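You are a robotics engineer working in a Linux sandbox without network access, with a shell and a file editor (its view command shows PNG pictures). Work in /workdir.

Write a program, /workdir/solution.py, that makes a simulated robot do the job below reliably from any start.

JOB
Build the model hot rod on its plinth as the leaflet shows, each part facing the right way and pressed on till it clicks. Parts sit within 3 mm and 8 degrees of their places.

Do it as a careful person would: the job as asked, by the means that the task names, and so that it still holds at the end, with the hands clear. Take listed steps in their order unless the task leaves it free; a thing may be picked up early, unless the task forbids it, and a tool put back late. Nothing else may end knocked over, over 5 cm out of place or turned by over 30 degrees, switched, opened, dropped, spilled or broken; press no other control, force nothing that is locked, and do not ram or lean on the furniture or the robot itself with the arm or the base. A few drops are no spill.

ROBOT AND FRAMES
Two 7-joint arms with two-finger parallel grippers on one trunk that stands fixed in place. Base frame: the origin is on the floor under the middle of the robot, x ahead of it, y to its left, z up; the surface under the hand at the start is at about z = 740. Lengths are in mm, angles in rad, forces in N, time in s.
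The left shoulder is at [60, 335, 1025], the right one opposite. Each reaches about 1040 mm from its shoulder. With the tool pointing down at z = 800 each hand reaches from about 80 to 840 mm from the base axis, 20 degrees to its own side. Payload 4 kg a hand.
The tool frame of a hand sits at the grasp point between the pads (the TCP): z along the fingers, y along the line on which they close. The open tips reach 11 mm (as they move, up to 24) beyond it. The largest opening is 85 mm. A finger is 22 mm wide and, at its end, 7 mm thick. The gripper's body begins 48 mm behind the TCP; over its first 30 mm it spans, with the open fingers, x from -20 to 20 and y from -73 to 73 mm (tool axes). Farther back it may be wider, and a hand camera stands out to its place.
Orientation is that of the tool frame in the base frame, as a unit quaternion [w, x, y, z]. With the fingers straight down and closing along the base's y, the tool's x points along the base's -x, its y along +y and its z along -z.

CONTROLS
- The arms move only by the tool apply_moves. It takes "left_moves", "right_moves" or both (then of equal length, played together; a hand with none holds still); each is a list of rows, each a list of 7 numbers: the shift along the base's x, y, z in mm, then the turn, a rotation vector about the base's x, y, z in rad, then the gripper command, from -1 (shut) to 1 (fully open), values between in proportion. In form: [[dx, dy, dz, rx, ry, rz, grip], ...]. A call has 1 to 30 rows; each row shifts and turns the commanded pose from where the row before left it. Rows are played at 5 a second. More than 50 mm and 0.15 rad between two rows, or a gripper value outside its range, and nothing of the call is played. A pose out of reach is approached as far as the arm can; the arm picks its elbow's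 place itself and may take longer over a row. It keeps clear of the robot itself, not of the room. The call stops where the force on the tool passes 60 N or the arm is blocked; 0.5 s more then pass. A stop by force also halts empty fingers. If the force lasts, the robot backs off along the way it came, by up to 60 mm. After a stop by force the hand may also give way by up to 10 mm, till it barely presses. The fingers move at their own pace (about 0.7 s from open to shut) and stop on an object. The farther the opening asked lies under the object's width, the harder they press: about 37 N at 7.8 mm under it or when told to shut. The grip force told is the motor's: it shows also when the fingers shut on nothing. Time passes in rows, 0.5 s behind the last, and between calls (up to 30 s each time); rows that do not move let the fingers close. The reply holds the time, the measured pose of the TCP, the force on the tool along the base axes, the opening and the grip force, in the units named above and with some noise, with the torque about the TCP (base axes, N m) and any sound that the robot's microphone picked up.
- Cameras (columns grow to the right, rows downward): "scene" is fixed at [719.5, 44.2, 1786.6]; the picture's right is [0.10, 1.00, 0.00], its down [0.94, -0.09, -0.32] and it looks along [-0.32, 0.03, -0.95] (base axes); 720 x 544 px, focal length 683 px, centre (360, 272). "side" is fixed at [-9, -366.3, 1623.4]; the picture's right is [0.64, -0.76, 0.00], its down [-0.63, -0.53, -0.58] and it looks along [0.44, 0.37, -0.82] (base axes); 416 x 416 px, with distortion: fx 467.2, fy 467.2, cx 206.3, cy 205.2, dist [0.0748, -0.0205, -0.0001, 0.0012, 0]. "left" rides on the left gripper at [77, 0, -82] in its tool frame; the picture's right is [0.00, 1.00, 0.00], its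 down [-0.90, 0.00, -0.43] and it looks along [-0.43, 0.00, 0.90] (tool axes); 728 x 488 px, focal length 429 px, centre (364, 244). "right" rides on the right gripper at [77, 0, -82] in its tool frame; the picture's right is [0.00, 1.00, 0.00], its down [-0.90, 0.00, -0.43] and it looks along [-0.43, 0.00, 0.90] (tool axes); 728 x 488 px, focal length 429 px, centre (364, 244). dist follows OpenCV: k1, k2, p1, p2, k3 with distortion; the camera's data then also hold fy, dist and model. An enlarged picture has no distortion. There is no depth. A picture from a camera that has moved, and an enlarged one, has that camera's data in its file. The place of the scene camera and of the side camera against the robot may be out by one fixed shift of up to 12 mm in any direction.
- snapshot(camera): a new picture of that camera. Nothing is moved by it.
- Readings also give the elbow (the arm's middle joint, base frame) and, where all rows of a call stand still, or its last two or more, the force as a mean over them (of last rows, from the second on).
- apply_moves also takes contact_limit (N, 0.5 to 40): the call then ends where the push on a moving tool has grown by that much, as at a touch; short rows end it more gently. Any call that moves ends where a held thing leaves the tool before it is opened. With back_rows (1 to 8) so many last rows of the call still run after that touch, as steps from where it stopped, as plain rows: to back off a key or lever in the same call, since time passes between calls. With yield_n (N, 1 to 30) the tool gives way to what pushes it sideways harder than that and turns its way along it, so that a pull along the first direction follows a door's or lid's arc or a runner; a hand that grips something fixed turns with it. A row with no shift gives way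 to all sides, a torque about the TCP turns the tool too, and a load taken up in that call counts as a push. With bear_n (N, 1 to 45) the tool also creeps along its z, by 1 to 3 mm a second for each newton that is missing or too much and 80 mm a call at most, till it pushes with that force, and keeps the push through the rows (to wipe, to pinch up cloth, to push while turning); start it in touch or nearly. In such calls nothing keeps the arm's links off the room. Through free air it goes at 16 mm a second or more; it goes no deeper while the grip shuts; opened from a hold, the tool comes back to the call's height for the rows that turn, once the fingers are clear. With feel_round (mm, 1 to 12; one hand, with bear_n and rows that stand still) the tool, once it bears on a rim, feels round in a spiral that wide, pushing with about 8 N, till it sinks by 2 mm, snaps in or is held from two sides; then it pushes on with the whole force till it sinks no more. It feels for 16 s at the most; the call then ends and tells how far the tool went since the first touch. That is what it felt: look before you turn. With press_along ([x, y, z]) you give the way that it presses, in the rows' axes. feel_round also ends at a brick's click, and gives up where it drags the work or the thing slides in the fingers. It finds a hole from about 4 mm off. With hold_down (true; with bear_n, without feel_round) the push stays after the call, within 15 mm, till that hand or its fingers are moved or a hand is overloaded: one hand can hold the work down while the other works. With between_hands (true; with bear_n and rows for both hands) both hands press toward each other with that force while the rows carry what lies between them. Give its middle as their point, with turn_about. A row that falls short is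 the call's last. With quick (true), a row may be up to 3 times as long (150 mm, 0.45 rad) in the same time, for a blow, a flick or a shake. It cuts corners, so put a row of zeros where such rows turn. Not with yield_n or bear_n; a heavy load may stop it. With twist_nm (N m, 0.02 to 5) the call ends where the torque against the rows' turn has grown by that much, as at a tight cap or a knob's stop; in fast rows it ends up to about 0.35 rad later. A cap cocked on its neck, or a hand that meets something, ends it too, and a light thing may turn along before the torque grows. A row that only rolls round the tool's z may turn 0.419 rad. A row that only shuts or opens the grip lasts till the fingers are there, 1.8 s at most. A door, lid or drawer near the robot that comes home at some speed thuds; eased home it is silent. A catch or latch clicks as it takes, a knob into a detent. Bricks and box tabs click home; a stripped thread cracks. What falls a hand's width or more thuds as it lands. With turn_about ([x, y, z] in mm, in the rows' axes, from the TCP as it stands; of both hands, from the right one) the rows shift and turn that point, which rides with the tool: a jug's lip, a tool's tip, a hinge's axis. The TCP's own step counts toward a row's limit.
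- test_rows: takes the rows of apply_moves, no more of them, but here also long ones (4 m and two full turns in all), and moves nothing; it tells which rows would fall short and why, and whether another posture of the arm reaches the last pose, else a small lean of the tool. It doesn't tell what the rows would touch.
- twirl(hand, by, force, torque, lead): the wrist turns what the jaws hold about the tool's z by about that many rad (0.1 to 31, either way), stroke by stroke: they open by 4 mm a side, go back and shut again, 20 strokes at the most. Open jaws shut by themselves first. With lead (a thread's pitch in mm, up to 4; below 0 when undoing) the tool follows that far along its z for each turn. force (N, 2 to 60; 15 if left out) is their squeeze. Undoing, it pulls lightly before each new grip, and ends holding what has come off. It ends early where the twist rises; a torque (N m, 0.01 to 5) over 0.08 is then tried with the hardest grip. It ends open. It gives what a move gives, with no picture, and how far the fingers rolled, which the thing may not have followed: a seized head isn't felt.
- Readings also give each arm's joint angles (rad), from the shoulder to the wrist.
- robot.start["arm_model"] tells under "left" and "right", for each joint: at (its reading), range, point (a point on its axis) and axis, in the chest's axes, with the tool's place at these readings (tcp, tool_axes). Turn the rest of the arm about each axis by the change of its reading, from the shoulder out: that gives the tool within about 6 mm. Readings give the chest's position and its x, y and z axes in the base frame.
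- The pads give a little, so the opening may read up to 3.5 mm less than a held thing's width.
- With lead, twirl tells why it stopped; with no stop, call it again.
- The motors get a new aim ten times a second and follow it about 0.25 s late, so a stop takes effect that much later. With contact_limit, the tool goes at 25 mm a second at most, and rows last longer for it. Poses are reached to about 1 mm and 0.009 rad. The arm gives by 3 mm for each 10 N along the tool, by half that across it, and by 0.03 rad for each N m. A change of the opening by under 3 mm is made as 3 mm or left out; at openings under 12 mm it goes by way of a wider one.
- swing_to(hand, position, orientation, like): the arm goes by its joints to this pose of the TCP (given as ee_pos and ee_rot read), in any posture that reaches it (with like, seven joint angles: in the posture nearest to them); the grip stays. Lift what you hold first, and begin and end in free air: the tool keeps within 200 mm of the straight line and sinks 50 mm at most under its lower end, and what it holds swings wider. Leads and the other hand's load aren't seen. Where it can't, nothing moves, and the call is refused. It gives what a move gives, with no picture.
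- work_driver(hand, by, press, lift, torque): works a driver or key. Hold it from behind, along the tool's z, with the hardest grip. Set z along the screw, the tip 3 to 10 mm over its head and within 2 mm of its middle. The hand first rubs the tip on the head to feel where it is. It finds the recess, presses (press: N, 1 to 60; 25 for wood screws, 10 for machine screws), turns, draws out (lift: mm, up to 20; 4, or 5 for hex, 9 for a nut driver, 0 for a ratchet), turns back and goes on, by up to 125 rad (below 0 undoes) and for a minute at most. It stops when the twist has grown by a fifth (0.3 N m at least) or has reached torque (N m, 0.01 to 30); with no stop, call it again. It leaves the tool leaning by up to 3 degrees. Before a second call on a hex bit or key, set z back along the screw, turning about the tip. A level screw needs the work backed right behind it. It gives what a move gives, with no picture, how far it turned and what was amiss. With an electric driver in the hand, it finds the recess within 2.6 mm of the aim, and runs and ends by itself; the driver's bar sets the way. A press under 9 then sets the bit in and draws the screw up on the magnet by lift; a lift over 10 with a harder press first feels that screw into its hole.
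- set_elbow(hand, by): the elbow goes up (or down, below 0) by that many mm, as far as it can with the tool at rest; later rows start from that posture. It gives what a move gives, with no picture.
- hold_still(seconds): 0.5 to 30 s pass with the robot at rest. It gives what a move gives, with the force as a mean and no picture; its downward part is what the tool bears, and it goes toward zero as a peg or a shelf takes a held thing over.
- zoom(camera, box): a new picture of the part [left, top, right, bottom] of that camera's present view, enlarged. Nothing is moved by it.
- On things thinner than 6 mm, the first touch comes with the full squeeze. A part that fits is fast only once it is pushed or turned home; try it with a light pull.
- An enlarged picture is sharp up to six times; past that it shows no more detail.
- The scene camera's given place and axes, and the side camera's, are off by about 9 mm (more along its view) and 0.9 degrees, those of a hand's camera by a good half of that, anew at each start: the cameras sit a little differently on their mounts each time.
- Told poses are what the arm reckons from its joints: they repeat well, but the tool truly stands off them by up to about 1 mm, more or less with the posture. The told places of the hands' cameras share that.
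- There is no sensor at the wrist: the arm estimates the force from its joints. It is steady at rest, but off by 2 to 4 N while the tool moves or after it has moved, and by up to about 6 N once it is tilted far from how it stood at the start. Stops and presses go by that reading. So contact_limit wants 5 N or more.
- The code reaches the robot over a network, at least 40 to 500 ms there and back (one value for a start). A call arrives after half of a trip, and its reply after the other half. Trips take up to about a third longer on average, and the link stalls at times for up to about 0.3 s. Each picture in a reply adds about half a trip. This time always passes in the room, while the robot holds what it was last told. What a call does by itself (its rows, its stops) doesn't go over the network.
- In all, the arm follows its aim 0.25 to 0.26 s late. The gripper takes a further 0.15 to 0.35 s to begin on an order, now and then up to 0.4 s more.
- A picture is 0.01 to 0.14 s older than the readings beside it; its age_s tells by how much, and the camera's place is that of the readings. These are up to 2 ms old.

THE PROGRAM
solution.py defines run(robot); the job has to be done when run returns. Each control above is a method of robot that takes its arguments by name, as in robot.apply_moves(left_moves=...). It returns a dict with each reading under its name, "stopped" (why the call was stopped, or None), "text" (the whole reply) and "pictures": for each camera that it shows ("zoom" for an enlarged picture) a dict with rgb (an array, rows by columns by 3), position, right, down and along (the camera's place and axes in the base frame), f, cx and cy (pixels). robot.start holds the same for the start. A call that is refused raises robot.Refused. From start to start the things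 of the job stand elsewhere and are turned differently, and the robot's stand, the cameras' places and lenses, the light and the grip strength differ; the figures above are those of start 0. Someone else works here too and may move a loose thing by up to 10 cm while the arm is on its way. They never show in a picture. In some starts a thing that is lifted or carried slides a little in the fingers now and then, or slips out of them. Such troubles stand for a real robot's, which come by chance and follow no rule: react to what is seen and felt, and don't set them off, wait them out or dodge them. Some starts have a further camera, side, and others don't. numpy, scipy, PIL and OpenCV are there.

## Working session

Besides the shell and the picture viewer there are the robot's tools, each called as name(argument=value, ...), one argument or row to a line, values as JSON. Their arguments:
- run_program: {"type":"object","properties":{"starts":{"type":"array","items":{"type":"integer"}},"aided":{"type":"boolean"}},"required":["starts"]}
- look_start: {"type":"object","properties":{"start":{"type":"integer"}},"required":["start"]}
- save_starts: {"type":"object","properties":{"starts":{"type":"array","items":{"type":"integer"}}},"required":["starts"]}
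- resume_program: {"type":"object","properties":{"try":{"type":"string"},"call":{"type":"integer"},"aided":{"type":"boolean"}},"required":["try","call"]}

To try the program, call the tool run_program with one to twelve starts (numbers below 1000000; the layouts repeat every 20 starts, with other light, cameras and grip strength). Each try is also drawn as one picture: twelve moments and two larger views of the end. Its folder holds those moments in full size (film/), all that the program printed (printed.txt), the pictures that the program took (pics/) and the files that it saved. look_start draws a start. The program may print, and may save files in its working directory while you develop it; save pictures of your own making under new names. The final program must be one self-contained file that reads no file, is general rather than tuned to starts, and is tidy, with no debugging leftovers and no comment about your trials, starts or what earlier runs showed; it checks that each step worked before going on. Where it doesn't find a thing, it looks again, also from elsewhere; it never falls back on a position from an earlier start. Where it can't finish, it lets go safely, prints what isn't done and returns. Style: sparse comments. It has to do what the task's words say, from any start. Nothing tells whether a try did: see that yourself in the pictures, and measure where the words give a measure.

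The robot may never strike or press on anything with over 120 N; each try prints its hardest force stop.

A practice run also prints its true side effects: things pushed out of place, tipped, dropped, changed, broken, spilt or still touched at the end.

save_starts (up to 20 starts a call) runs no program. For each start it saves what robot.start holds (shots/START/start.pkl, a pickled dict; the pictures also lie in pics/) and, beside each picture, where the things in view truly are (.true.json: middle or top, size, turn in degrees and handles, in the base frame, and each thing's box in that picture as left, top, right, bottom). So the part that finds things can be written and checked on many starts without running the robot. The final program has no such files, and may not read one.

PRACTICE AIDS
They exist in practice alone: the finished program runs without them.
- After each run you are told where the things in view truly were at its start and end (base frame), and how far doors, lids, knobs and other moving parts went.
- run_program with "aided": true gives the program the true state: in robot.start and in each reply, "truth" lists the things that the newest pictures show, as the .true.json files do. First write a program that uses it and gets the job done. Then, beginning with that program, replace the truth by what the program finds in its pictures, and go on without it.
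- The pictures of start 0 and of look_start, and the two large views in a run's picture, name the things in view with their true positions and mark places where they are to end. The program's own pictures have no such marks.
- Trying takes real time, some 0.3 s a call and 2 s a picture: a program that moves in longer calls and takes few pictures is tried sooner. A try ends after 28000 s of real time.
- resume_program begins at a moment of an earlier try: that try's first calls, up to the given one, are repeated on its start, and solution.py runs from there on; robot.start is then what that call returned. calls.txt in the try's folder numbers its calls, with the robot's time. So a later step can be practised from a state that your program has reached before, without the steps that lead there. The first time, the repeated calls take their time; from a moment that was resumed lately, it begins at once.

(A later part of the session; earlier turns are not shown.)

```bash
cd /workdir && cat src/c_vision.py src/c_zcolour.py src/d_gripper.py src/e_arm.py
```

```text
# ---------------------------------------------------------------- pictures

def sample(image, uv):
    """The image at pixel positions of shape (rows, columns, 2); zero outside it."""
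    return cv2.remap(image, np.ascontiguousarray(uv, np.float32), None, cv2.INTER_LINEAR)


def saturate(contrast):
    return contrast / (contrast + 0.035)


def contrast_along(field, normal):
    nx, ny = normal[:, :1], normal[:, 1:]
    return np.sqrt(np.maximum(field[..., 0] * (nx * nx - ny * ny) + field[..., 1] * 2 * nx * ny, 0))


class View:
    """A picture, the pose of its camera, and the solids that stand in the way in it."""

    def __init__(self, picture, correction=np.eye(4)):
        U, _, Vt = np.linalg.svd(np.array([picture[k] for k in ('right', 'down', 'along')], float).T)
        self.told = pose(picture['position'], U @ Vt)
        self.T = self.told @ correction
        self.rgb, self.f = np.ascontiguousarray(picture['rgb']), picture['f']
        self.middle = np.array([picture['cx'], picture['cy']]) - 0.5
        self.size = np.array(self.rgb.shape[1::-1])
        self.blockers = []
        self.levels = {}

    @property
    def eye(self):
        return self.T[:3, 3]

    @cached_property
    def softened(self):
        return cv2.GaussianBlur(self.rgb, (0, 0), self.f / 430)

    @cached_property
    def wood(self):
        """The colour that the table has round each 16th pixel."""
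        pixels = np.float32(self.softened[::16, ::16])
        warmth, green, _ = np.moveaxis(tints(pixels, self.hand.wood), -1, 0)
        weight = np.float32((abs(warmth) < 0.075) & (abs(green) < 0.04) & (self.free[::16, ::16] > 0))[..., None]
        spread = 25 * self.f / 16 / np.linalg.norm(self.on_level(self.size / 2, TABLE) - self.eye).clip(100, 600)
        sums = cv2.GaussianBlur(np.dstack([pixels * weight, weight]), (0, 0), spread)
        usual = self.hand.wood * np.median(pixels) / self.hand.wood.mean()
        return np.float32((sums[..., :3] + 0.02 * usual) / (sums[..., 3:] + 0.02))

    def colours(self, uv):
        return tints(sample(self.softened, uv), sample(self.wood, np.clip(uv, 0, self.size - 17) / 16))

    def project(self, points):
        q = (points - self.eye) @ self.T[:3, :3]
        depth = np.maximum(q[..., 2], 1.0)
        return q[..., :2] * (self.f / depth)[..., None] + self.middle, depth

    def rays(self, uv):
        xy = (np.asarray(uv, float) - self.middle) / self.f
        return unit(np.concatenate([xy, np.ones_like(xy[..., :1])], -1) @ self.T[:3, :3].T)

    def on_level(self, uv, z):
        rays = self.rays(uv)
        return self.eye + rays * ((z - self.eye[2]) / np.minimum(rays[..., 2:], -1e-3))

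    def shows(self, points, border=3):
        uv, _ = self.project(points)
        seen = ((uv > border) & (uv < self.size - 1 - border)).all(1)
        for solid, T in self.blockers:
            k, back = np.flatnonzero(seen), inverse(T)
            if len(k):
                seen[k] = ~solid.hides(apply(back, points[k]), apply(back, self.eye))
        return seen

    def behind(self, blockers):
        """The same view with more solids in the way."""
        view = copy(self)
        view.blockers = self.blockers + list(blockers)
        view.__dict__.pop('free', None)
        return view

    @cached_property
    def free(self):
        """255 where no blocker is in the way."""
        free = np.full(self.rgb.shape[:2], 255, np.uint8)
        for solid, T in self.blockers:
            for piece in solid.pieces:
                uv, depth = self.project(apply(T, piece))
                if depth.min() > 15:
                    cv2.fillConvexPoly(free, cv2.convexHull(uv.astype(np.int32)), 0)
        return cv2.erode(free, np.ones((15, 15)))

    def edge_field(self, level):
        """Squared relative contrast at double its direction's angle, at 1 / 2**level of the size."""
        if level not in self.levels:
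            image = self.rgb.astype(np.float32)
            for _ in range(level):
                image = cv2.pyrDown(image)
            image = cv2.GaussianBlur(image, (0, 0), 0.5 if level else 0.8)
            gx, gy = (cv2.Scharr(image, -1, *d, scale=1 / 32) for d in ((1, 0), (0, 1)))
            light = cv2.GaussianBlur(image.mean(2), (0, 0), 2.0) + 0.15 * image.mean() + 4
            field = np.dstack([(gx * gx - gy * gy).sum(2), 2 * (gx * gy).sum(2)])
            self.levels[level] = field / (light * light)[..., None]
        return self.levels[level]

    def edge_lines(self, points, tangents):
        """Pixel, image normal, and the world direction (in px per mm) that moves the edge along it."""
        uv, depth = self.project(points)
        along = unit(self.project(points + 0.1 * tangents)[0] - uv)
        normal = np.stack([-along[..., 1], along[..., 0]], -1)
        lean = -(normal * (uv - self.middle)).sum(-1) / self.f
        way = np.concatenate([normal, lean[..., None]], -1) @ self.T[:3, :3].T
        return uv, normal, way * (self.f / depth)[..., None]


def stitched(tiles):
    """Two rows of two pictures as one, with their exposures evened out."""
    def ratio(a, b):
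        return np.median((a.mean((1, 2)) + 1) / (b.mean((1, 2)) + 1))

    (a, b), (c, d) = tiles
    b = b * ratio(a[:, -2:], b[:, :2])
    c = c * ratio(a[-2:].swapaxes(0, 1), c[:2].swapaxes(0, 1))
    d = d * np.sqrt(ratio(c[:, -2:], d[:, :2]) * ratio(b[-2:].swapaxes(0, 1), d[:2].swapaxes(0, 1)))
    return np.vstack([np.hstack([a, b]), np.hstack([c, d])]).clip(0, 255).astype(np.uint8)


def visible_edges(view, shape, T):
    k = shape.seen_edges(apply(inverse(T), view.eye))
    return k[view.shows(apply(T, shape.edge_points[k]))]


def slide_onto(view, shape, T, reach):
    """The shift of the shape across the line of sight, within reach, that suits the picture best."""
    k = visible_edges(view, shape, T)
    if len(k) < 10:
        return np.zeros(3)
    uv, normal, way = view.edge_lines(apply(T, shape.edge_points[k]), shape.tangents[k] @ T[:3, :3].T)
    scale = np.linalg.norm(way, axis=1).mean()
    level = int(np.clip(np.log2(reach * scale / 10), 0, 3))
    steps = np.arange(-np.ceil(reach * scale / 2 ** level), np.ceil(reach * scale / 2 ** level) + 1)
    shifts = np.stack(np.meshgrid(steps, steps), -1).reshape(-1, 2)
    field = sample(view.edge_field(level), uv[:, None] / 2 ** level + shifts)
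    scores = shape.lengths[k] @ saturate(contrast_along(field, normal))
    return view.T[:3, :2] @ shifts[scores.argmax()] * 2 ** level / scale


class Matches:
    """The strongest image edges that lie within reach (mm) of each visible edge point of a shape."""

    def __init__(self, views, shape, T, reach, every=1):
        self.pivot = apply(T, shape.centre)
        found = [self.search(view, shape, T, reach, every) for view in views]
        self.index, self.ways, self.offsets, self.strengths, self.pixels = map(np.concatenate, zip(*found))
        self.lengths = shape.lengths[self.index] * every
        arms = apply(T, shape.edge_points[self.index]) - self.pivot
        self.jacobian = np.hstack([self.ways, np.cross(arms, self.ways)]).astype(np.float32)

    @staticmethod
    def search(view, shape, T, reach, every):
        k = visible_edges(view, shape, T)[::every]
        if not len(k):
            return k, np.zeros((0, 3)), np.zeros((0, 3)), np.zeros((0, 3)), np.zeros(0)
        uv, normal, way = view.edge_lines(apply(T, shape.edge_points[k]), shape.tangents[k] @ T[:3, :3].T)
        scale = np.linalg.norm(way, axis=1, keepdims=True)
        span = max(1.5 * reach * scale.mean(), 3)
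        level = int(np.clip(np.log2(span / 7), 0, 3))
        steps = np.arange(-np.ceil(span / 2 ** level) - 1, np.ceil(span / 2 ** level) + 2)
        field = sample(view.edge_field(level), uv[:, None] / 2 ** level + steps[:, None] * normal[:, None])
        contrast = contrast_along(field, normal)
        before, here, after = contrast[:, :-2], contrast[:, 1:-1], contrast[:, 2:]
        at = steps[1:-1] + np.clip(0.5 * (after - before) / np.maximum(2 * here - before - after, 1e-6), -1, 1)
        strength = np.where((here >= before) & (here > after), saturate(here), 0)
        best = np.arange(len(k))[:, None], np.argsort(-strength, axis=1)[:, :3]
        return k, way / scale, np.float32(at[best] * 2 ** level / scale), strength[best], 2 ** level / scale[:, 0]

    def nearest(self, steps, width):
        """For each step of the pose and each point: the offset of the edge it suits best, and how well."""
        width = np.float32(np.hypot(width, 0.55 * self.pixels))[:, None]
        misses = self.offsets - (np.float32(steps) @ self.jacobian.T)[..., None]
        suits = self.strengths * np.exp(-0.5 * np.minimum((misses / width) ** 2, 60))
        return self.offsets[np.arange(len(self.index)), suits.argmax(-1)], suits.max(-1)

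    def support(self):
        """How well each edge point is borne out by the picture, from 0 to 1."""
        return self.nearest(np.zeros(6), 0.3)[1]

    def information(self):
        return (self.jacobian.T * (self.lengths * self.support())) @ self.jacobian


def fit(views, shape, T, reaches=(3, 1.5, 0.8), stiffness=np.zeros((6, 6)), home=None, starts=24, every=1):
    """Moves the shape onto the pictures' edges, from several starts; stiffness (6x6) holds it to the pose home."""
    home = T if home is None else home
    scale = np.repeat([1, 0.6 * shape.radius], 3)
    draws = np.random.default_rng(0).normal(size=(starts, 6)) * (np.arange(starts) > 0)[:, None]
    for reach in reaches:
        m = Matches(views, shape, T, reach, every)
        away = np.r_[apply(home, shape.centre) - m.pivot, turn_vector(home[:3, :3] @ T[:3, :3].T)]
        spread = np.linalg.inv(np.diag((2.5 * scale / reach) ** 2) + stiffness / 10)
        steps = draws[:starts if reach > 1 else 1] @ np.linalg.cholesky(spread).T
        products = (m.jacobian[:, :, None] * m.jacobian[:, None]).reshape(-1, 36)
        damping = np.diag(0.5 * scale ** 2)
        for width in reach * np.array([0.35, 0.3, 0.25, 0.2, 0.2]):
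            offsets, suits = m.nearest(steps, width)
            w = np.float32(m.lengths * suits)
            H = (w @ products).reshape(-1, 6, 6) + stiffness + damping
            g = (w * offsets) @ m.jacobian + stiffness @ away + steps @ damping
            steps = np.linalg.solve(H, g[..., None])[..., 0]
        strain = np.einsum('ki,ij,kj->k', steps - away, stiffness, steps - away)
        T = nudged(T, steps[(m.nearest(steps, 0.2 * reach)[1] @ m.lengths - 0.5 * strain).argmax()], m.pivot)
    return T


def edge_support(views, shape, T):
    """Mean support of the shape's visible edges, and how many mm of them show."""
    m = Matches(views, shape, T, 0.8)
    return m.lengths @ m.support() / max(m.lengths.sum(), 1.0), m.lengths.sum()


# Warmth, greenness and log brightness against the wood: mean, spread, and the cost of another colour.
PAINTS = {
    'wood': ((0, 0.005, -0.1), (0.025, 0.02, 0.6), 0),
    'steel': ((-0.135, -0.02, 0), (0.04, 0.025, 0.7), 0.1),
    'glass': ((-0.19, -0.01, 0), (0.06, 0.03, 0.6), 0.3),
    'black': ((-0.14, -0.025, -1.0), (0.06, 0.03, 0.4), 0.5),
    'grille': ((-0.12, -0.02, -0.5), (0.07, 0.03, 0.8), 0.6),
    'white': ((-0.125, -0.02, 0.3), (0.04, 0.02, 0.4), 0.5),
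    'cream': ((-0.06, 0.01, 0.35), (0.035, 0.015, 0.4), 0.15),
    'orange': ((0.22, -0.04, -0.2), (0.08, 0.025, 0.6), 0.5),
    'blue': ((-0.42, -0.09, -0.1), (0.12, 0.04, 0.7), 0.5),
    'brass': ((0.2, 0.07, -0.3), (0.08, 0.025, 0.8), 0.5),
    'yellow': ((0.25, 0.11, -0.1), (0.09, 0.035, 0.6), 0.5),
    'green': ((-0.13, 0.17, -0.5), (0.08, 0.06, 0.6), 0.5),
    'red': ((0.35, -0.18, -0.8), (0.15, 0.07, 0.8), 0.5)}
COLOUR_WEIGHT = 0.12


def tints(rgb, wood):
    q = (rgb + np.float32(4)) / np.float32(wood + 4)
    total = q.sum(-1)
    return np.stack([(q[..., 0] - q[..., 2]) / total, 1.5 * q[..., 1] / total - 0.5, np.log(total / 3)], -1)


def likeness(colours, paint):
    mean, spread, _ = PAINTS[paint]
    return np.exp(-0.5 * (((colours - np.float32(mean)) / np.float32(spread)) ** 2).sum(-1))


def paint_evidence(colours, paint):
    """From about 1 where the colours are those of the paint to below 0 where they are not."""
    if paint not in PAINTS:
        return np.zeros(colours.shape[:-1], np.float32)
    own, cost = likeness(colours, paint), PAINTS[paint][2]
    return (1 + cost) * own / (own + likeness(colours, 'wood') + 0.1) - cost


def paint_support(views, shape, T):
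    """Mean evidence for the paints of the shape's visible faces, and how many square mm of them show."""
    total = area = 0.0
    for view in views:
        k, areas = shape.seen_spots(apply(inverse(T), view.eye))
        points = apply(T, shape.spots[k])
        seen = view.shows(points)
        if seen.any():
            paints, areas = shape.spot_paints[k[seen]], areas[seen]
            colours = view.colours(view.project(points[seen])[0][None])[0]
            total += sum(areas[paints == p] @ paint_evidence(colours[paints == p], p) for p in set(paints))
            area += areas.sum()
    return total / max(area, 1.0), area


# ---------------------------------------------------------------- the gripper

DOWN = np.diag([-1.0, 1.0, -1.0])
CAMERA = pose((76.6, 0, -82.0), frame((-np.sin(0.4451), 0, np.cos(0.4451)), (-1, 0, 0)))


def tip_reach(opening):
    """How far beyond the TCP the finger tips stand at this opening."""
    return np.sqrt(57.5 ** 2 - (opening / 2 - 5.7) ** 2) - 33.0


def link(a, b, half_width, radius):
    return np.vstack([rod((-half_width, *p), (half_width, *p), radius, 8) for p in (a, b)])


@lru_cache(None)
def gripper(opening):
    """The hand as a solid in its tool frame; the two pads come first."""
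    y, tip = opening / 2, tip_reach(opening)
    swing = 0.8 * (1 - opening / 85)
    knuckle, joint = (y + 7.5, tip - 44.5), (y + 25.5, tip - 51)
    crank = (30.6 + 31.7 * np.cos(swing - 0.117), -83.5 + 31.7 * np.sin(swing - 0.117))
    finger = [box(11, (y, y + 7.5), (tip - 37.5, tip)),
              box(7.5, (y + 7, y + 13), (tip - 38, tip - 5)),
              link(knuckle, joint, 13.5, 6.5),
              link(knuckle, (13.2, -77.5), 17, 6.5),
              link(joint, crank, 16, 6.5),
              link(crank, (30.6, -83.5), 7, 8)]
    body = [np.vstack([box(15, 22, (-49, -48)), box(20, 43, (-102, -78))]),
            lathe((0, 0, 0), Z, [(-100, 39), (-180, 39), (-215, 47), (-300, 47)], 12),
            box((-57, -30), 19, (-123, -83)),
            np.vstack([box((64, 99), 18, (-118, -83)), box((35, 36), 6, (-130, -116))]),
            box((30, 77), 47, (-172, -133))]
    return Solid([piece * [1, side, 1] for piece in finger for side in (1, -1)] + body)


@lru_cache(None)
def fingers(opening):
    """What the hand's own camera can see of it."""
    return Solid(gripper(opening).pieces[:13])


def hand_spheres(opening):
    """Rows of x, y, z and radius that cover the hand."""
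    y, tip = opening / 2, tip_reach(opening)
    sides = [(0, y + 6, tip - 9, 15), (0, y + 7, tip - 28, 16), (0, y + 16, tip - 48, 23),
             (0, 52, -74, 29), (55, 24, -152, 35)]
    return np.array([(x, s * y, z, r) for x, y, z, r in sides for s in (1, -1)] + [
        (0, 0, -72, 33), (0, 0, -120, 44), (0, 0, -170, 46), (-42, 0, -103, 30), (81, 0, -100, 29)])


# ---------------------------------------------------------------- the arms

def reading_pose(reading, hand):
    w, x, y, z = reading[hand + '_ee_rot']
    return pose(reading[hand + '_ee_pos'], Rotation.from_quat([x, y, z, w]).as_matrix())


class Arm:
    """Kinematics of one arm, for many postures at once."""

    def __init__(self, start, hand):
        model = start['arm_model'][hand]
        chest = pose(start['chest position'], np.array(start['chest axes']).T)
        self.at, self.limits = np.array(model['at']), np.array(model['range'])[:, 1]
        self.lower = np.array(model['range'])[:, 0]
        self.points = apply(chest, model['point'])
        self.axes = unit(np.array(model['axis']) @ chest[:3, :3].T)
        self.tool = chest @ pose(model['tcp'], frame(*np.array(model['tool_axes'])[[2, 1]]))
        self.skews = np.cross(np.eye(3), self.axes[:, None])

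    def forward(self, q):
        """Tool poses, and a point and the direction of each joint's axis."""
        angles = (np.atleast_2d(q) - self.at)[..., None, None]
        turns = np.eye(3) + np.sin(angles) * self.skews + (1 - np.cos(angles)) * (self.skews @ self.skews)
        n = len(angles)
        R, p = np.broadcast_to(np.eye(3), (n, 3, 3)), np.zeros((n, 3))
        points, axes = np.empty((n, 7, 3)), np.empty((n, 7, 3))
        for j in range(7):
            points[:, j], axes[:, j] = R @ self.points[j] + p, R @ self.axes[j]
            R = R @ turns[:, j]
            p = points[:, j] - R @ self.points[j]
        T = np.tile(np.eye(4), (n, 1, 1))
        T[:, :3, :3], T[:, :3, 3] = R @ self.tool[:3, :3], R @ self.tool[:3, 3] + p
        return T, points, axes

    def margin(self, q):
        """How far the joint nearest to its end is from it."""
        return np.minimum(self.limits - q, q - self.lower).min(-1)

    def solve(self, goals, q, rounds=25, ease=0.0):
        """Postures near the seeds q that reach the goals, and whether they do."""
        q = np.array(q, float)
        for k in range(rounds + 1):
            T, points, axes = self.forward(q)
            twist = Rotation.from_matrix(goals[..., :3, :3] @ T[:, :3, :3].transpose(0, 2, 1)).as_rotvec()
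            error = np.c_[(goals[..., :3, 3] - T[:, :3, 3]) / 300, twist]
            if k == rounds or (not ease and abs(error).max() < 1e-3):
                return q, np.linalg.norm(error, axis=1) < 6e-3
            Jt = np.concatenate([np.cross(axes, T[:, None, :3, 3] - points) / 300, axes], 2)
            J = Jt.transpose(0, 2, 1)
            back = Jt @ np.linalg.inv(J @ Jt + 2e-3 * np.eye(6))
            drift = ease * self.easing(q) if k < rounds - 4 else np.zeros_like(q)
            step = drift + (back @ (error - (J @ drift[..., None])[..., 0])[..., None])[..., 0]
            q += step / np.maximum(1, abs(step).max(1, keepdims=True) / 0.5)
            q = np.clip(q, self.lower + 0.02, self.limits - 0.02)

    def easing(self, q):
        """The way out of the joints' ends and toward an upright elbow."""
        push = np.maximum(0.6 - (q - self.lower), 0) - np.maximum(0.6 - (self.limits - q), 0)
        push[:, 2] -= 0.15 * q[:, 2]
        return push
```

```bash
cd /workdir && cat src/f_hand.py src/g_layout.py src/g_search.py
```

```text
class Trouble(Exception):
    """A step did not go as planned."""


class NoWay(Trouble):
    """An arm cannot get to where it is wanted."""


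class Hemmed(NoWay):
    """A part cannot be taken where it lies."""


class Lost(Trouble):
    """A part cannot be found."""


class Hand:
    """One arm with its gripper and camera."""

    def __init__(self, cell, name):
        self.cell, self.name, self.arm = cell, name, Arm(cell.reading, name)
        self.side = 1 if name == 'left' else -1
        self.correction, self.wood = np.eye(4), None
        self.command = 85.0
        self.held, self.hold = None, None
        self.seeds = np.random.default_rng(1).uniform(self.arm.lower, self.arm.limits, (400, 7))
        self.seeds[:, 1] = abs(self.seeds[:, 1]) * 0.6
        self.seeds[:, 0] *= 0.4
        self.seeds[:, 2] *= 0.5

    @property
    def other(self):
        return self.cell.hands[HANDS[self.side > 0]]

    @property
    def T(self):
        return reading_pose(self.cell.reading, self.name)

    @property
    def q(self):
        return np.array(self.cell.reading[self.name + '_joint angles'])

    @property
    def opening(self):
        return float(np.clip(self.cell.reading[self.name + '_grip_width'], 0, 85))

    @property
    def force(self):
        return np.array(self.cell.reading[self.name + '_ft_force'])

    @property
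    def own_spheres(self):
        """Spheres round the hand and its load, in the tool frame."""
        spheres = hand_spheres(self.opening)
        if self.held:
            shape = self.held.kind.shape
            spheres = np.vstack([spheres, np.r_[apply(self.hold, shape.centre), shape.radius]])
        return spheres

    def spheres(self, q):
        """Centres and radii of spheres round the hand, its load and the arm, for each posture."""
        T, joints, _ = self.arm.forward(q)
        local = self.own_spheres
        links = [joints[:, a] + t * (joints[:, b] - joints[:, a])
                 for a, b, n in ((6, 5, 2), (5, 3, 6), (3, 1, 6)) for t in np.arange(n) / n]
        centres = local[:, :3] @ T[:, :3, :3].transpose(0, 2, 1) + T[:, None, :3, 3]
        radii = np.r_[local[:, 3], 44, 48, 58, [50] * 5, 66, [52] * 5]
        return np.concatenate([centres, np.stack(links, 1)], 1), radii

    def clearance(self, q, low=False, other_q=None):
        """Room to the things and to the other arm; in low postures the hand itself is among the things."""
        centres, radii = self.spheres(q)
        room = self.cell.room(centres, 30 if low else CLUTTER) - radii
        theirs, their_radii = self.other.spheres(self.other.q if other_q is None else other_q)
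        apart = np.linalg.norm(centres[:, :, None] - theirs.reshape(-1, 3), axis=3) - np.tile(their_radii, len(theirs))
        return np.minimum(room[:, -12 if low else 0:].min(1), (apart.min(2) - radii).min(1))

    def strain(self, q):
        """What speaks against a posture: joints near their ends, a straight arm, a low elbow, a long way."""
        elbow = self.arm.forward(q)[1][:, 3]
        return (40 * np.maximum(0.45 - self.arm.margin(q), 0) ** 2 + 3 * np.maximum(0.7 - q[:, 3], 0)
                + np.maximum(1330 - elbow[:, 2], 0) / 120 + np.maximum(230 - self.side * elbow[:, 1], 0) / 80
                + 2 * np.maximum(0.25 - abs(q[:, 5]), 0) + 0.12 * abs(q - self.q).sum(1))

    def postures(self, goals, seeds=8, room=8, low=False, other_q=None):
        """For each tool pose the easiest clear posture and its strain (inf if there is none)."""
        goals = np.reshape(goals, (-1, 4, 4))
        starts = np.vstack([self.q, self.seeds[:seeds - 1]])
        q, reached = self.arm.solve(np.repeat(goals, seeds, 0), np.tile(starts, (len(goals), 1)), 30, ease=0.35)
        cost = np.full(len(q), np.inf)
        k = np.flatnonzero(reached & (self.arm.margin(q) > 0.08))
        if len(k):
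            cost[k] = np.where(self.clearance(q[k], low, other_q) > room, self.strain(q[k]), np.inf)
        best = np.arange(len(goals)) * seeds + cost.reshape(-1, seeds).argmin(1)
        return q[best], cost[best]

    def above(self, tools):
        """The tool poses, each raised into free air."""
        local, raised, lifts = self.own_spheres, np.array(tools), np.arange(0, 260, 10)
        centres = local[:, :3] @ raised[:, :3, :3].transpose(0, 2, 1) + raised[:, None, :3, 3]
        free = (self.cell.room(centres + lifts[:, None, None, None] * Z) - local[:, 3]).min(2) > 12
        raised[:, 2, 3] += lifts[np.where(free.any(0), free.argmax(0), -1)]
        return raised

    def access(self, tools, backs, other_q=None):
        """For tool poses among the things: postures in free air and down there, and their strain."""
        low, strain = self.postures(tools, low=True, other_q=other_q)
        entries = np.array(tools)
        entries[:, :3, 3] += backs
        high, reached = self.arm.solve(self.above(entries), low)
        reached &= (self.arm.margin(high) > 0.08) & (self.clearance(high, other_q=other_q) > 6)
        return high, low, np.where(reached & (abs(high - low).max(1) < 1), strain, np.inf)

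    def is_clear(self, a, b, room):
        """Whether the swing between two postures keeps its distance, less so near its ends."""
        q = np.linspace(a, b, int(abs(b - a).max() / 0.05) + 3)
        found = self.clearance(q)
        tool = self.spheres(q)[0][:, :2].mean(1)
        allowed = [found[k] - 3 + 0.15 * np.linalg.norm(tool - tool[k], axis=1) for k in (0, -1)]
        return bool((found >= np.minimum(room, np.minimum(*allowed))).all())

    def route(self, goal, room=25):
        """Postures that lead to the goal, the goal last."""
        start = self.q
        if self.is_clear(start, goal, room):
            return [goal]
        ends = np.array([start, goal])
        tools = self.arm.forward(ends)[0]
        ways = [(-30, 0, 70), (-80, 0, 150), (-120, 100 * self.side, 220)]
        lifted = [self.arm.solve(np.array([shifted(T, way) for T in tools]), ends) for way in ways]
        routes = [[q[k] for k in picks] for q, ok in lifted for picks in ([0], [1], [0, 1]) if ok[picks].all()]
        rng = np.random.default_rng(0)
        for spread in np.linspace(0.3, 1.0, 40):
            via = (start + goal) / 2 + rng.normal(0, spread, 7) * [0.6, 0.5, 0.6, 0.5, 1, 1, 0.5]
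            via = np.clip(via, self.arm.lower + 0.2, self.arm.limits - 0.2)
            routes += [[via]] + [[q[0], via, q[1]] for q, ok in lifted[1:2] if ok.all()]
        for vias in routes:
            stops = [start, *vias, goal]
            if (self.clearance(np.array(vias)) > room).all() and all(
                    self.is_clear(a, b, room) for a, b in zip(stops, stops[1:])):
                return stops[1:]
        raise NoWay(f'no clear way for the {self.name} arm')

    def swing(self, goal, splits=2):
        T = self.arm.forward(goal)[0][0]
        path = self.arm.forward(np.linspace(self.q, goal, 9))[0][:, :3, 3]
        if splits == 0 or np.linalg.norm(path - np.linspace(path[0], path[-1], 9), axis=1).max() < 60:
            x, y, z, w = Rotation.from_matrix(T[:3, :3]).as_quat()
            try:
                return self.cell.call('swing_to', hand=self.name, position=T[:3, 3].tolist(),
                                      orientation=[w, x, y, z], like=goal.tolist())
            except self.cell.robot.Refused as refusal:
                if splits == 0:
                    raise NoWay(f'swing refused: {refusal}')
        self.swing((self.q + goal) / 2, splits - 1)
        return self.swing(goal, splits - 1)

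    def travel(self, goal):
        """Goes to a posture through free air."""
        for stop in self.route(goal):
            reply = self.swing(stop)
            if reply['stopped']:
                raise Trouble(f'the {self.name} arm was stopped: {reply["stopped"]}')

    def rows(self, shift, twist=np.zeros(3), step=30.0, count=1):
        n = int(max(count, np.ceil(np.linalg.norm(shift) / step), np.ceil(np.linalg.norm(twist) / 0.12)))
        return [(np.r_[shift, twist] / n).tolist() + [self.command / 42.5 - 1]] * n

    def play(self, rows, **options):
        while True:
            reply = self.cell.call('apply_moves', **{self.name + '_moves': rows[:30]}, **options)
            rows = rows[30:]
            if reply['stopped'] or not rows:
                return reply

    def move(self, T, step=30.0, **options):
        """Goes to a tool pose in a straight line."""
        now = self.T
        twist = turn_vector(T[:3, :3] @ now[:3, :3].T)
        return self.play(self.rows(T[:3, 3] - now[:3, 3], twist, step), **options)

    def glide(self, T, touch=None):
        """A straight move that has to arrive; with touch it gives up at that much contact."""
        reply = self.move(T, **({'contact_limit': touch} if touch else {}))
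        if reply['stopped'] or gap(self.T, T)[0] > 4:
            raise Trouble(f'the {self.name} hand did not get through: {reply["stopped"] or "out of reach"}')

    def shift(self, by, step=30.0, **options):
        return self.play(self.rows(np.asarray(by, float), step=step), **options)

    def set_opening(self, opening):
        self.command = float(np.clip(opening, 0, 85))
        return self.play(self.rows(np.zeros(3), count=3))

    def zoom(self, point, radius, tiles):
        """The view round a point, put together from tiles x tiles enlarged pictures."""
        wide = self.cell.robot.start['pictures'][self.name]
        size = np.array(wide['rgb'].shape[1::-1])
        q = apply(inverse(self.T @ CAMERA @ self.correction), point)
        eighths = np.clip(np.ceil(16 * wide['f'] * radius / q[2] / size[1] / tiles), 1, 8 // tiles)
        tile = (size * eighths / 8).astype(int)
        middle = wide['f'] * q[:2] / q[2] + [wide['cx'], wide['cy']]
        corner = np.clip(middle - tile * tiles / 2, 0, size - tile * tiles).astype(int)
        boxes = [[np.r_[corner + tile * (i, j), corner + tile * (i + 1, j + 1)].tolist() for i in range(tiles)]
                 for j in range(tiles)]
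        grid = [[self.cell.robot.zoom(camera=self.name, box=b)['pictures']['zoom'] for b in row] for row in boxes]
        return grid[0][0] if tiles == 1 else dict(grid[0][0], rgb=stitched([[p['rgb'] for p in row] for row in grid]))

    def look(self, point=None, radius=None, tiles=1, settle=True):
        """A picture from this hand: the whole view, or enlarged round a point."""
        if settle:
            self.cell.call('hold_still', seconds=0.5)
        if point is None:
            picture = self.cell.robot.snapshot(camera=self.name)['pictures'][self.name]
        else:
            picture = self.zoom(point, radius, tiles)
        view = View(picture, self.correction)
        view.hand, view.tool = self, self.T
        view.blockers = [(fingers(round(self.opening)), self.T), (gripper(round(self.other.opening)), self.other.T)]
        return view

    def go_any(self, goals):
        """Travels to the easiest of these tool poses, if there is one."""
        q, cost = self.postures(np.array(goals), seeds=5, room=25)
        for k in np.argsort(cost)[:3]:
            if cost[k] < 9:
                try:
                    self.travel(q[k])
                    return True
                except NoWay:
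                    continue
        return False

    def go_view(self, point, direction, distance, rolls=(0, 0.4, -0.4, np.pi), high=0.1):
        """Takes the camera to where it sees the point along the direction, high in its picture."""
        eye, axes = point - distance * unit(direction), frame(direction, X)
        return self.go_any([pose(eye, axes @ turn(roll * Z) @ turn(-high * X)) @ inverse(CAMERA) for roll in rolls])

    def park(self):
        place = np.array([300, 450 * self.side, 1030])
        if np.linalg.norm(self.T[:3, 3] - place) > 20:
            self.go_any([pose(place, turn(a * Z) @ DOWN) for a in np.arange(8) * np.pi / 4])


# ---------------------------------------------------------------- finding the big things

def table_grid(middle, half, cell):
    spans = [m + np.arange(-h, h + cell, cell) for m, h in zip(middle, half)]
    return np.stack(np.meshgrid(*spans, indexing='ij'), -1)


def on_grid(view, image, grid, z):
    return sample(image, view.project(np.dstack([grid, np.full(grid.shape[:2], z)]))[0])


def level_edges(views, grid, z):
    """Edge directions (at the double angle) on which the pictures agree at this height."""
    total, count = 0, 0
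    for view in views:
        image = on_grid(view, view.softened, grid, z).astype(np.float32)
        valid = cv2.erode(on_grid(view, view.free, grid, z), np.ones((5, 5))) > 0
        gx, gy = (cv2.Scharr(image, -1, *d, scale=1 / 32) for d in ((0, 1), (1, 0)))
        field = np.dstack([(gx * gx - gy * gy).sum(2), 2 * (gx * gy).sum(2)])
        size = np.linalg.norm(field, axis=2) + 1e-6
        weight = saturate(0.4 * np.sqrt(size) / (image.mean(2) + 15)) * valid / size
        total, count = total + field * weight[..., None], count + valid
    return cv2.GaussianBlur(np.float32(total / (count[..., None] + 0.3)), (0, 0), 1.3)


def sweep(views, shape, middle, half, degrees, count, cell=3.0):
    """The likeliest upright poses of a big shape within a patch of the table, by its level edges."""
    k = shape.seen_edges(np.array([-900.0, 0, 3000]))
    k = k[abs(shape.tangents[k, 2]) < 0.1]
    heights = (shape.edge_points[k, 2] / 8).round() * 8
    reach = int(np.linalg.norm(shape.corners[:, :2], axis=1).max() / cell) + 2
    grid = table_grid(middle, np.add(half, reach * cell), cell)
    scores = 0
    for height in np.unique(heights):
        level = k[heights == height]
        if shape.lengths[level].sum() < 0.06 * shape.lengths[k].sum():
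            continue
        field, found = level_edges(views, grid, TABLE + shape.edge_points[level, 2].mean()), []
        for yaw in np.radians(degrees):
            R = turn(yaw * Z)
            cells = (shape.edge_points[level] @ R.T / cell).round().astype(int) + reach
            angle = 2 * np.arctan2(*(shape.tangents[level] @ R.T).T[1::-1])
            kernel = np.zeros((2 * reach + 1, 2 * reach + 1, 2), np.float32)
            weights = -np.c_[np.cos(angle), np.sin(angle)] * shape.lengths[level, None]
            np.add.at(kernel, (cells[:, 0], cells[:, 1]), weights)
            found.append(cv2.matchTemplate(field, kernel, cv2.TM_CCORR))
        scores = scores + np.array(found)
    poses = []
    for _ in range(count):
        a, i, j = np.unravel_index(scores.argmax(), scores.shape)
        poses.append(pose((*grid[i + reach, j + reach], TABLE), turn(np.radians(degrees[a]) * Z)))
        scores[max(a - 3, 0):a + 4, max(i - 8, 0):i + 9, max(j - 8, 0):j + 9] = -np.inf
    return poses


def springs(shifts, turns, R=np.eye(3)):
    """The stiffness for a fit in which a pose is trusted to so many mm and rad, in the axes R."""
    axes = np.kron(np.eye(2), R)
    return axes @ np.diag(10 / np.r_[shifts * np.ones(3), turns * np.ones(3)] ** 2) @ axes.T


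ON_TABLE = springs((50, 50, 0.6), (0.002, 0.002, 1))


def best_of(found):
    return max(found, key=lambda pair: pair[0])


def best_fit(views, shape, guesses):
    """The support and the pose of the guess that fits the pictures best."""
    fitted = [fit(views, shape, T, (8, 3, 1.5), ON_TABLE, starts=8) for T in guesses]
    return best_of((firm(*edge_support(views, shape, T)), T) for T in fitted)


def firm(support, length):
    return support * length / (length + 200)


def rough_fit(view, shape, T):
    """Where a shape is according to a camera that may still be out by a centimetre."""
    T = shifted(T, slide_onto(view, shape, T, 14))
    return fit([view], shape, T, (6, 3, 1.5), springs(6, (0.012, 0.012, 0.05)), starts=12, every=2)


def share_shown(view, shape, T):
    return view.shows(apply(T, shape.edge_points[::10])).mean()


def rough_support(views, shape, T):
    found = [edge_support([view], shape, rough_fit(view, shape, T))
             for view in views if share_shown(view, shape, T) > 0.3]
    return sum(s * length for s, length in found) / (sum(length for _, length in found) + 200)


def carried(arm):
    """The step of a point at the end of this arm, for a step at its root."""
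    return np.block([[np.eye(3), np.cross(arm, np.eye(3))], [np.zeros((3, 3)), np.eye(3)]])


def calibrate(views, T):
    """Finds how each hand's camera sits on its mount, and the plinth's pose, from views of the chassis."""
    hands = list({view.hand.name: view.hand for view in views}.values())
    for rough in (True, False, False):
        pivot, rows = apply(T, CHASSIS.centre), []
        for view in views:
            view.T = view.told @ view.hand.correction
            own = rough_fit(view, CHASSIS, T) if rough else fit([view], CHASSIS, T, (2, 0.8), springs(3, 0.008))
            seen = np.r_[apply(own, CHASSIS.centre) - pivot, turn_vector(own[:3, :3] @ T[:3, :3].T)]
            J = np.hstack([np.eye(6)] + [-carried(pivot - view.eye) @ np.kron(np.eye(2), view.T[:3, :3])
                                         * (hand is view.hand) for hand in hands])
            slip = carried(pivot - view.tool[:3, 3]) * np.repeat([0.5, 0.0012], 3)
            noise = np.linalg.inv(Matches([view], CHASSIS, own, 0.8).information() / 30 + springs(60, 0.2))
            rows.append((J, np.linalg.inv(noise + slip @ slip.T + np.diag([0, 0, 0, 1e-5, 1e-5, 0])), seen))
        prior = np.r_[0, 0, 10, 1e7, 1e7, 0, np.tile(np.repeat([0.05, 1e4], 3), len(hands))]
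        away = np.r_[0, 0, TABLE - T[2, 3], np.cross(T[:3, 2], Z), -np.ravel(
            [np.r_[hand.correction[:3, 3], turn_vector(hand.correction[:3, :3])] for hand in hands])]
        trust = np.ones(len(rows))
        for _ in range(6):
            H = np.diag(prior) + sum(t * J.T @ W @ J for t, (J, W, _) in zip(trust, rows))
            step = np.linalg.solve(H, prior * away + sum(t * J.T @ W @ seen for t, (J, W, seen) in zip(trust, rows)))
            trust = [1 / (1 + (seen - J @ step) @ W @ (seen - J @ step) / 12) for J, W, seen in rows]
        T = nudged(T, step[:6], pivot)
        for hand, own in zip(hands, step[6:].reshape(-1, 6)):
            hand.correction = hand.correction @ pose(own[:3], turn(own[3:]))
    return T, [seen - J @ step for J, W, seen in rows]


# ---------------------------------------------------------------- finding the parts

SIGHTS = sphere_points(240)
BEARINGS = np.arange(8) * np.pi / 8


def upright_on(ups, count):
    """All turns, count for each, that bring these directions of a part upward."""
    spins = np.array([turn(a * Z) for a in np.arange(count) * 2 * np.pi / count])
    return (spins[None] @ np.array([frame(up, across(up)).T for up in ups])[:, None]).reshape(-1, 3, 3)


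def resting_faces(shape):
    """The part's upward direction in each stable way of lying, and the angle at which it would topple."""
    inner = np.random.default_rng(0).uniform(shape.low, shape.high, (20000, 3))
    weight = inner[shape.distance(inner) < 0].mean(0)
    hull, found = ConvexHull(shape.corners), []
    sides = np.diff(shape.corners[hull.simplices], axis=1)
    for plane in hull.equations[np.argsort(-np.linalg.norm(np.cross(sides[:, 0], sides[:, 1]), axis=1))]:
        if all(plane[:3] @ up > -0.985 for up, _ in found):
            local = (shape.corners - weight) @ frame(plane[:3], across(plane[:3]))
            height = local[:, 2].max()
            margin = -ConvexHull(local[local[:, 2] > height - 0.15, :2], qhull_options='QJ').equations[:, 2].max()
            if margin > 0.3:
                found.append((-plane[:3], np.arctan2(margin, height)))
    return found


class Templates:
    """What a shape shows from each of many directions, as a fixed number of edge and surface points."""
    EDGES, SPOTS = 64, 24

    def __init__(self, shape):
        self.shape = shape
        edges, spots, self.weights = [], [], []
        for sight in SIGHTS:
            eye = shape.centre + 400 * sight
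            k = shape.seen_edges(eye)
            lengths = np.cumsum(shape.lengths[k] * np.linalg.norm(np.cross(shape.tangents[k], sight), axis=1))
            edges.append(k[np.searchsorted(lengths, (np.arange(self.EDGES) + 0.5) / self.EDGES * lengths[-1])])
            k, areas = shape.seen_spots(eye)
            areas = np.cumsum(areas)
            spots.append(k[np.searchsorted(areas, (np.arange(self.SPOTS) + 0.5) / self.SPOTS * areas[-1])])
            self.weights.append(np.r_[[lengths[-1] / self.EDGES] * self.EDGES,
                                      [COLOUR_WEIGHT * areas[-1] / self.SPOTS] * self.SPOTS])
        self.points = np.float32(np.hstack([shape.edge_points[edges], shape.spots[spots]]) - shape.centre)
        self.tangents, self.weights = np.float32(shape.tangents[edges]), np.float32(self.weights)
        self.paints, layers = np.unique(shape.spot_paints[spots].astype(str), return_inverse=True)
        self.layers = layers.reshape(len(SIGHTS), -1) + len(BEARINGS)

    def evidence(self, view, uv, pixels, reach):
        """Layers of the picture round uv, in cells: edges by their bearing, then the paints."""
        steps = (np.arange(4 * reach + 2) - 2 * reach - 0.5) * pixels / 2
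        at = uv + np.stack(np.meshgrid(steps, steps), -1)
        level = int(np.clip(np.log2(pixels / 1.7), 0, 3))
        field = sample(view.edge_field(level), at / 2 ** level)
        size = np.linalg.norm(field, axis=2, keepdims=True) + 1e-9
        agree = np.maximum(-field @ np.float32([np.cos(2 * BEARINGS), np.sin(2 * BEARINGS)]) / size, 0)
        edges = cv2.dilate(saturate(np.sqrt(size)) * agree ** 2, np.ones((3, 3)))
        edges -= 0.2 + 0.4 * cv2.blur(edges.mean(2), (7, 7))[..., None]
        colours = view.colours(at)
        layers = np.dstack([edges] + [paint_evidence(colours, paint) for paint in self.paints])
        layers *= sample(view.free, at)[..., None] / 255
        return layers.reshape(2 * reach + 1, 2, 2 * reach + 1, 2, -1).mean((1, 3)).transpose(2, 0, 1)

    def scores(self, view, place, turns, heights, moves, cell):
        """The evidence in one view for each turn of the shape, at each move from the place."""
        uv, depth = view.project(place)
        pixels = cell * view.f / depth
        to_cells = (view.project(place + np.eye(3))[0] - uv) / pixels
        sight = (unit(view.eye - place) @ turns @ SIGHTS.T).argmax(1)
        carry = np.float32(turns.transpose(0, 2, 1) @ to_cells)
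        cells = np.rint(self.points[sight] @ carry + np.float32(heights[:, None, None] * to_cells[2])).astype(int)
        along = self.tangents[sight] @ carry
        bearing = np.rint(np.arctan2(along[..., 1], along[..., 0]) / BEARINGS[1]).astype(int) % len(BEARINGS)
        shifts, which = np.unique(np.rint(moves @ to_cells).astype(int), axis=0, return_inverse=True)
        reach = abs(cells).max() + abs(shifts).max()
        width = 2 * reach + 1
        index = (np.hstack([bearing, self.layers[sight]]) * width + cells[..., 1] + reach) * width + cells[..., 0] + reach
        used = np.zeros((len(BEARINGS) + len(self.paints)) * width ** 2, bool)
        used[index] = True
        table = np.float32(self.evidence(view, uv, pixels, reach)).ravel()[np.flatnonzero(used)[:, None] + shifts @ [1, width]]
        rows = np.arange(len(turns) + 1) * index.shape[1]
        matrix = csr_matrix((self.weights[sight].ravel(), (np.cumsum(used) - 1)[index].ravel(), rows),
                            (len(turns), len(table)))
        return (matrix @ table)[:, which.ravel()]

    def search(self, views, xy, turns, floors, count):
        """The likeliest distinct poses near a spot of the table, each with its score."""
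        shape = self.shape
        cell = shape.radius / 11
        corners = shape.outermost - shape.centre
        heights = -(turns[:, 2] @ corners.T).min(1) - 10
        place = np.r_[xy, TABLE + 10]
        moves = np.array([(i * cell, j * cell, floor - TABLE) for i in range(-8, 9) for j in range(-8, 9)
                          for floor in floors if i * i + j * j <= 68])
        total = np.zeros((len(turns), len(moves)), np.float32)
        for view in views:
            total += self.scores(view, place, turns, heights, moves, cell) / len(views)
            keep = np.argsort(-total.max(1))[:max(len(turns) // 4, 400)]
            total, turns, heights = total[keep], turns[keep], heights[keep]
        found = []
        for scores, R, height in zip(total, turns, heights):
            if all(np.trace(T[:3, :3].T @ R) < 1 + 2 * np.cos(0.4) for _, T in found):
                found.append((scores.max(), pose(place + moves[scores.argmax()] + height * Z - R @ shape.centre, R)))
                if len(found) == count:
                    break
        return found


def judge(views, shape, T):
    """How much of the pictures a pose accounts for, and how well it does so (about 0.3 to 1 if right)."""
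    (edges, length), (paints, area) = edge_support(views, shape, T), paint_support(views, shape, T)
    score = (edges - 0.2) * length + COLOUR_WEIGHT * paints * area
    return score / len(views), score / (0.5 * length + 0.7 * COLOUR_WEIGHT * area + 40)


def likely_spots(views, kind, middle, half, count):
    """Places in a patch of the table that have the part's paints."""
    grid, shape = table_grid(middle, half, 3.0), kind.shape
    paints, shares = np.unique(shape.spot_paints.astype(str), return_counts=True)
    total = seen = 0
    for view in views:
        uv = view.project(np.dstack([grid, np.full(grid.shape[:2], TABLE + 18)]))[0]
        colours, free = view.colours(uv), sample(view.free, uv) / 255
        total = total + free * np.max([np.minimum(3 * share / shares.sum(), 1) * paint_evidence(colours, paint).clip(0)
                                       for paint, share in zip(paints, shares)], 0)
        seen = seen + free
    response = cv2.GaussianBlur(total / (seen + 1), (0, 0), min(shape.radius / 8, 4))
    spots = []
    while len(spots) < count and response.max() > 0.02:
        spots.append(grid[np.unravel_index(response.argmax(), response.shape)])
        response[np.linalg.norm(grid - spots[-1], axis=2) < 0.8 * shape.radius] = 0
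    return spots


def sightings(views, kind, spots, floors=(TABLE, TABLE + BOARD), guesses=(), count=5):
    """Fitted poses of a part at these spots, the best first, as (score, quality, pose)."""
    rough = []
    for xy in spots:
        seeing = [view for view in views if view.shows(np.r_[xy, TABLE + 20][None], 15)[0]] or views
        rough += kind.templates.search(seeing, xy, kind.turns, floors, count)
    rough.sort(key=lambda pair: -pair[0])
    fitted = [fit(views, kind.shape, T) for T in [*guesses, *(T for _, T in rough[:count])]]
    return sorted([(*judge(views, kind.shape, T), T) for T in fitted], key=lambda found: -found[0])


def search_patch(views, kinds, middle, half, floors=(TABLE, TABLE + BOARD)):
    """Finds one part for each entry of kinds, as far as they show; gives (kind, pose) pairs."""
    found, missing = [], sorted(kinds, key=EASIEST_FIRST.index)
    for count, least in ((3, 0.4), (5, 0.3), (8, 0.22)):
        for kind in list(missing):
            spots = likely_spots(views, kind, middle, half, count)
            for _, quality, T in sightings(views, kind, spots, floors)[:1]:
                if quality > least:
                    found.append((kind, T))
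                    missing.remove(kind)
                    views = [view.behind([(kind.shape, T)]) for view in views]
    return found
```

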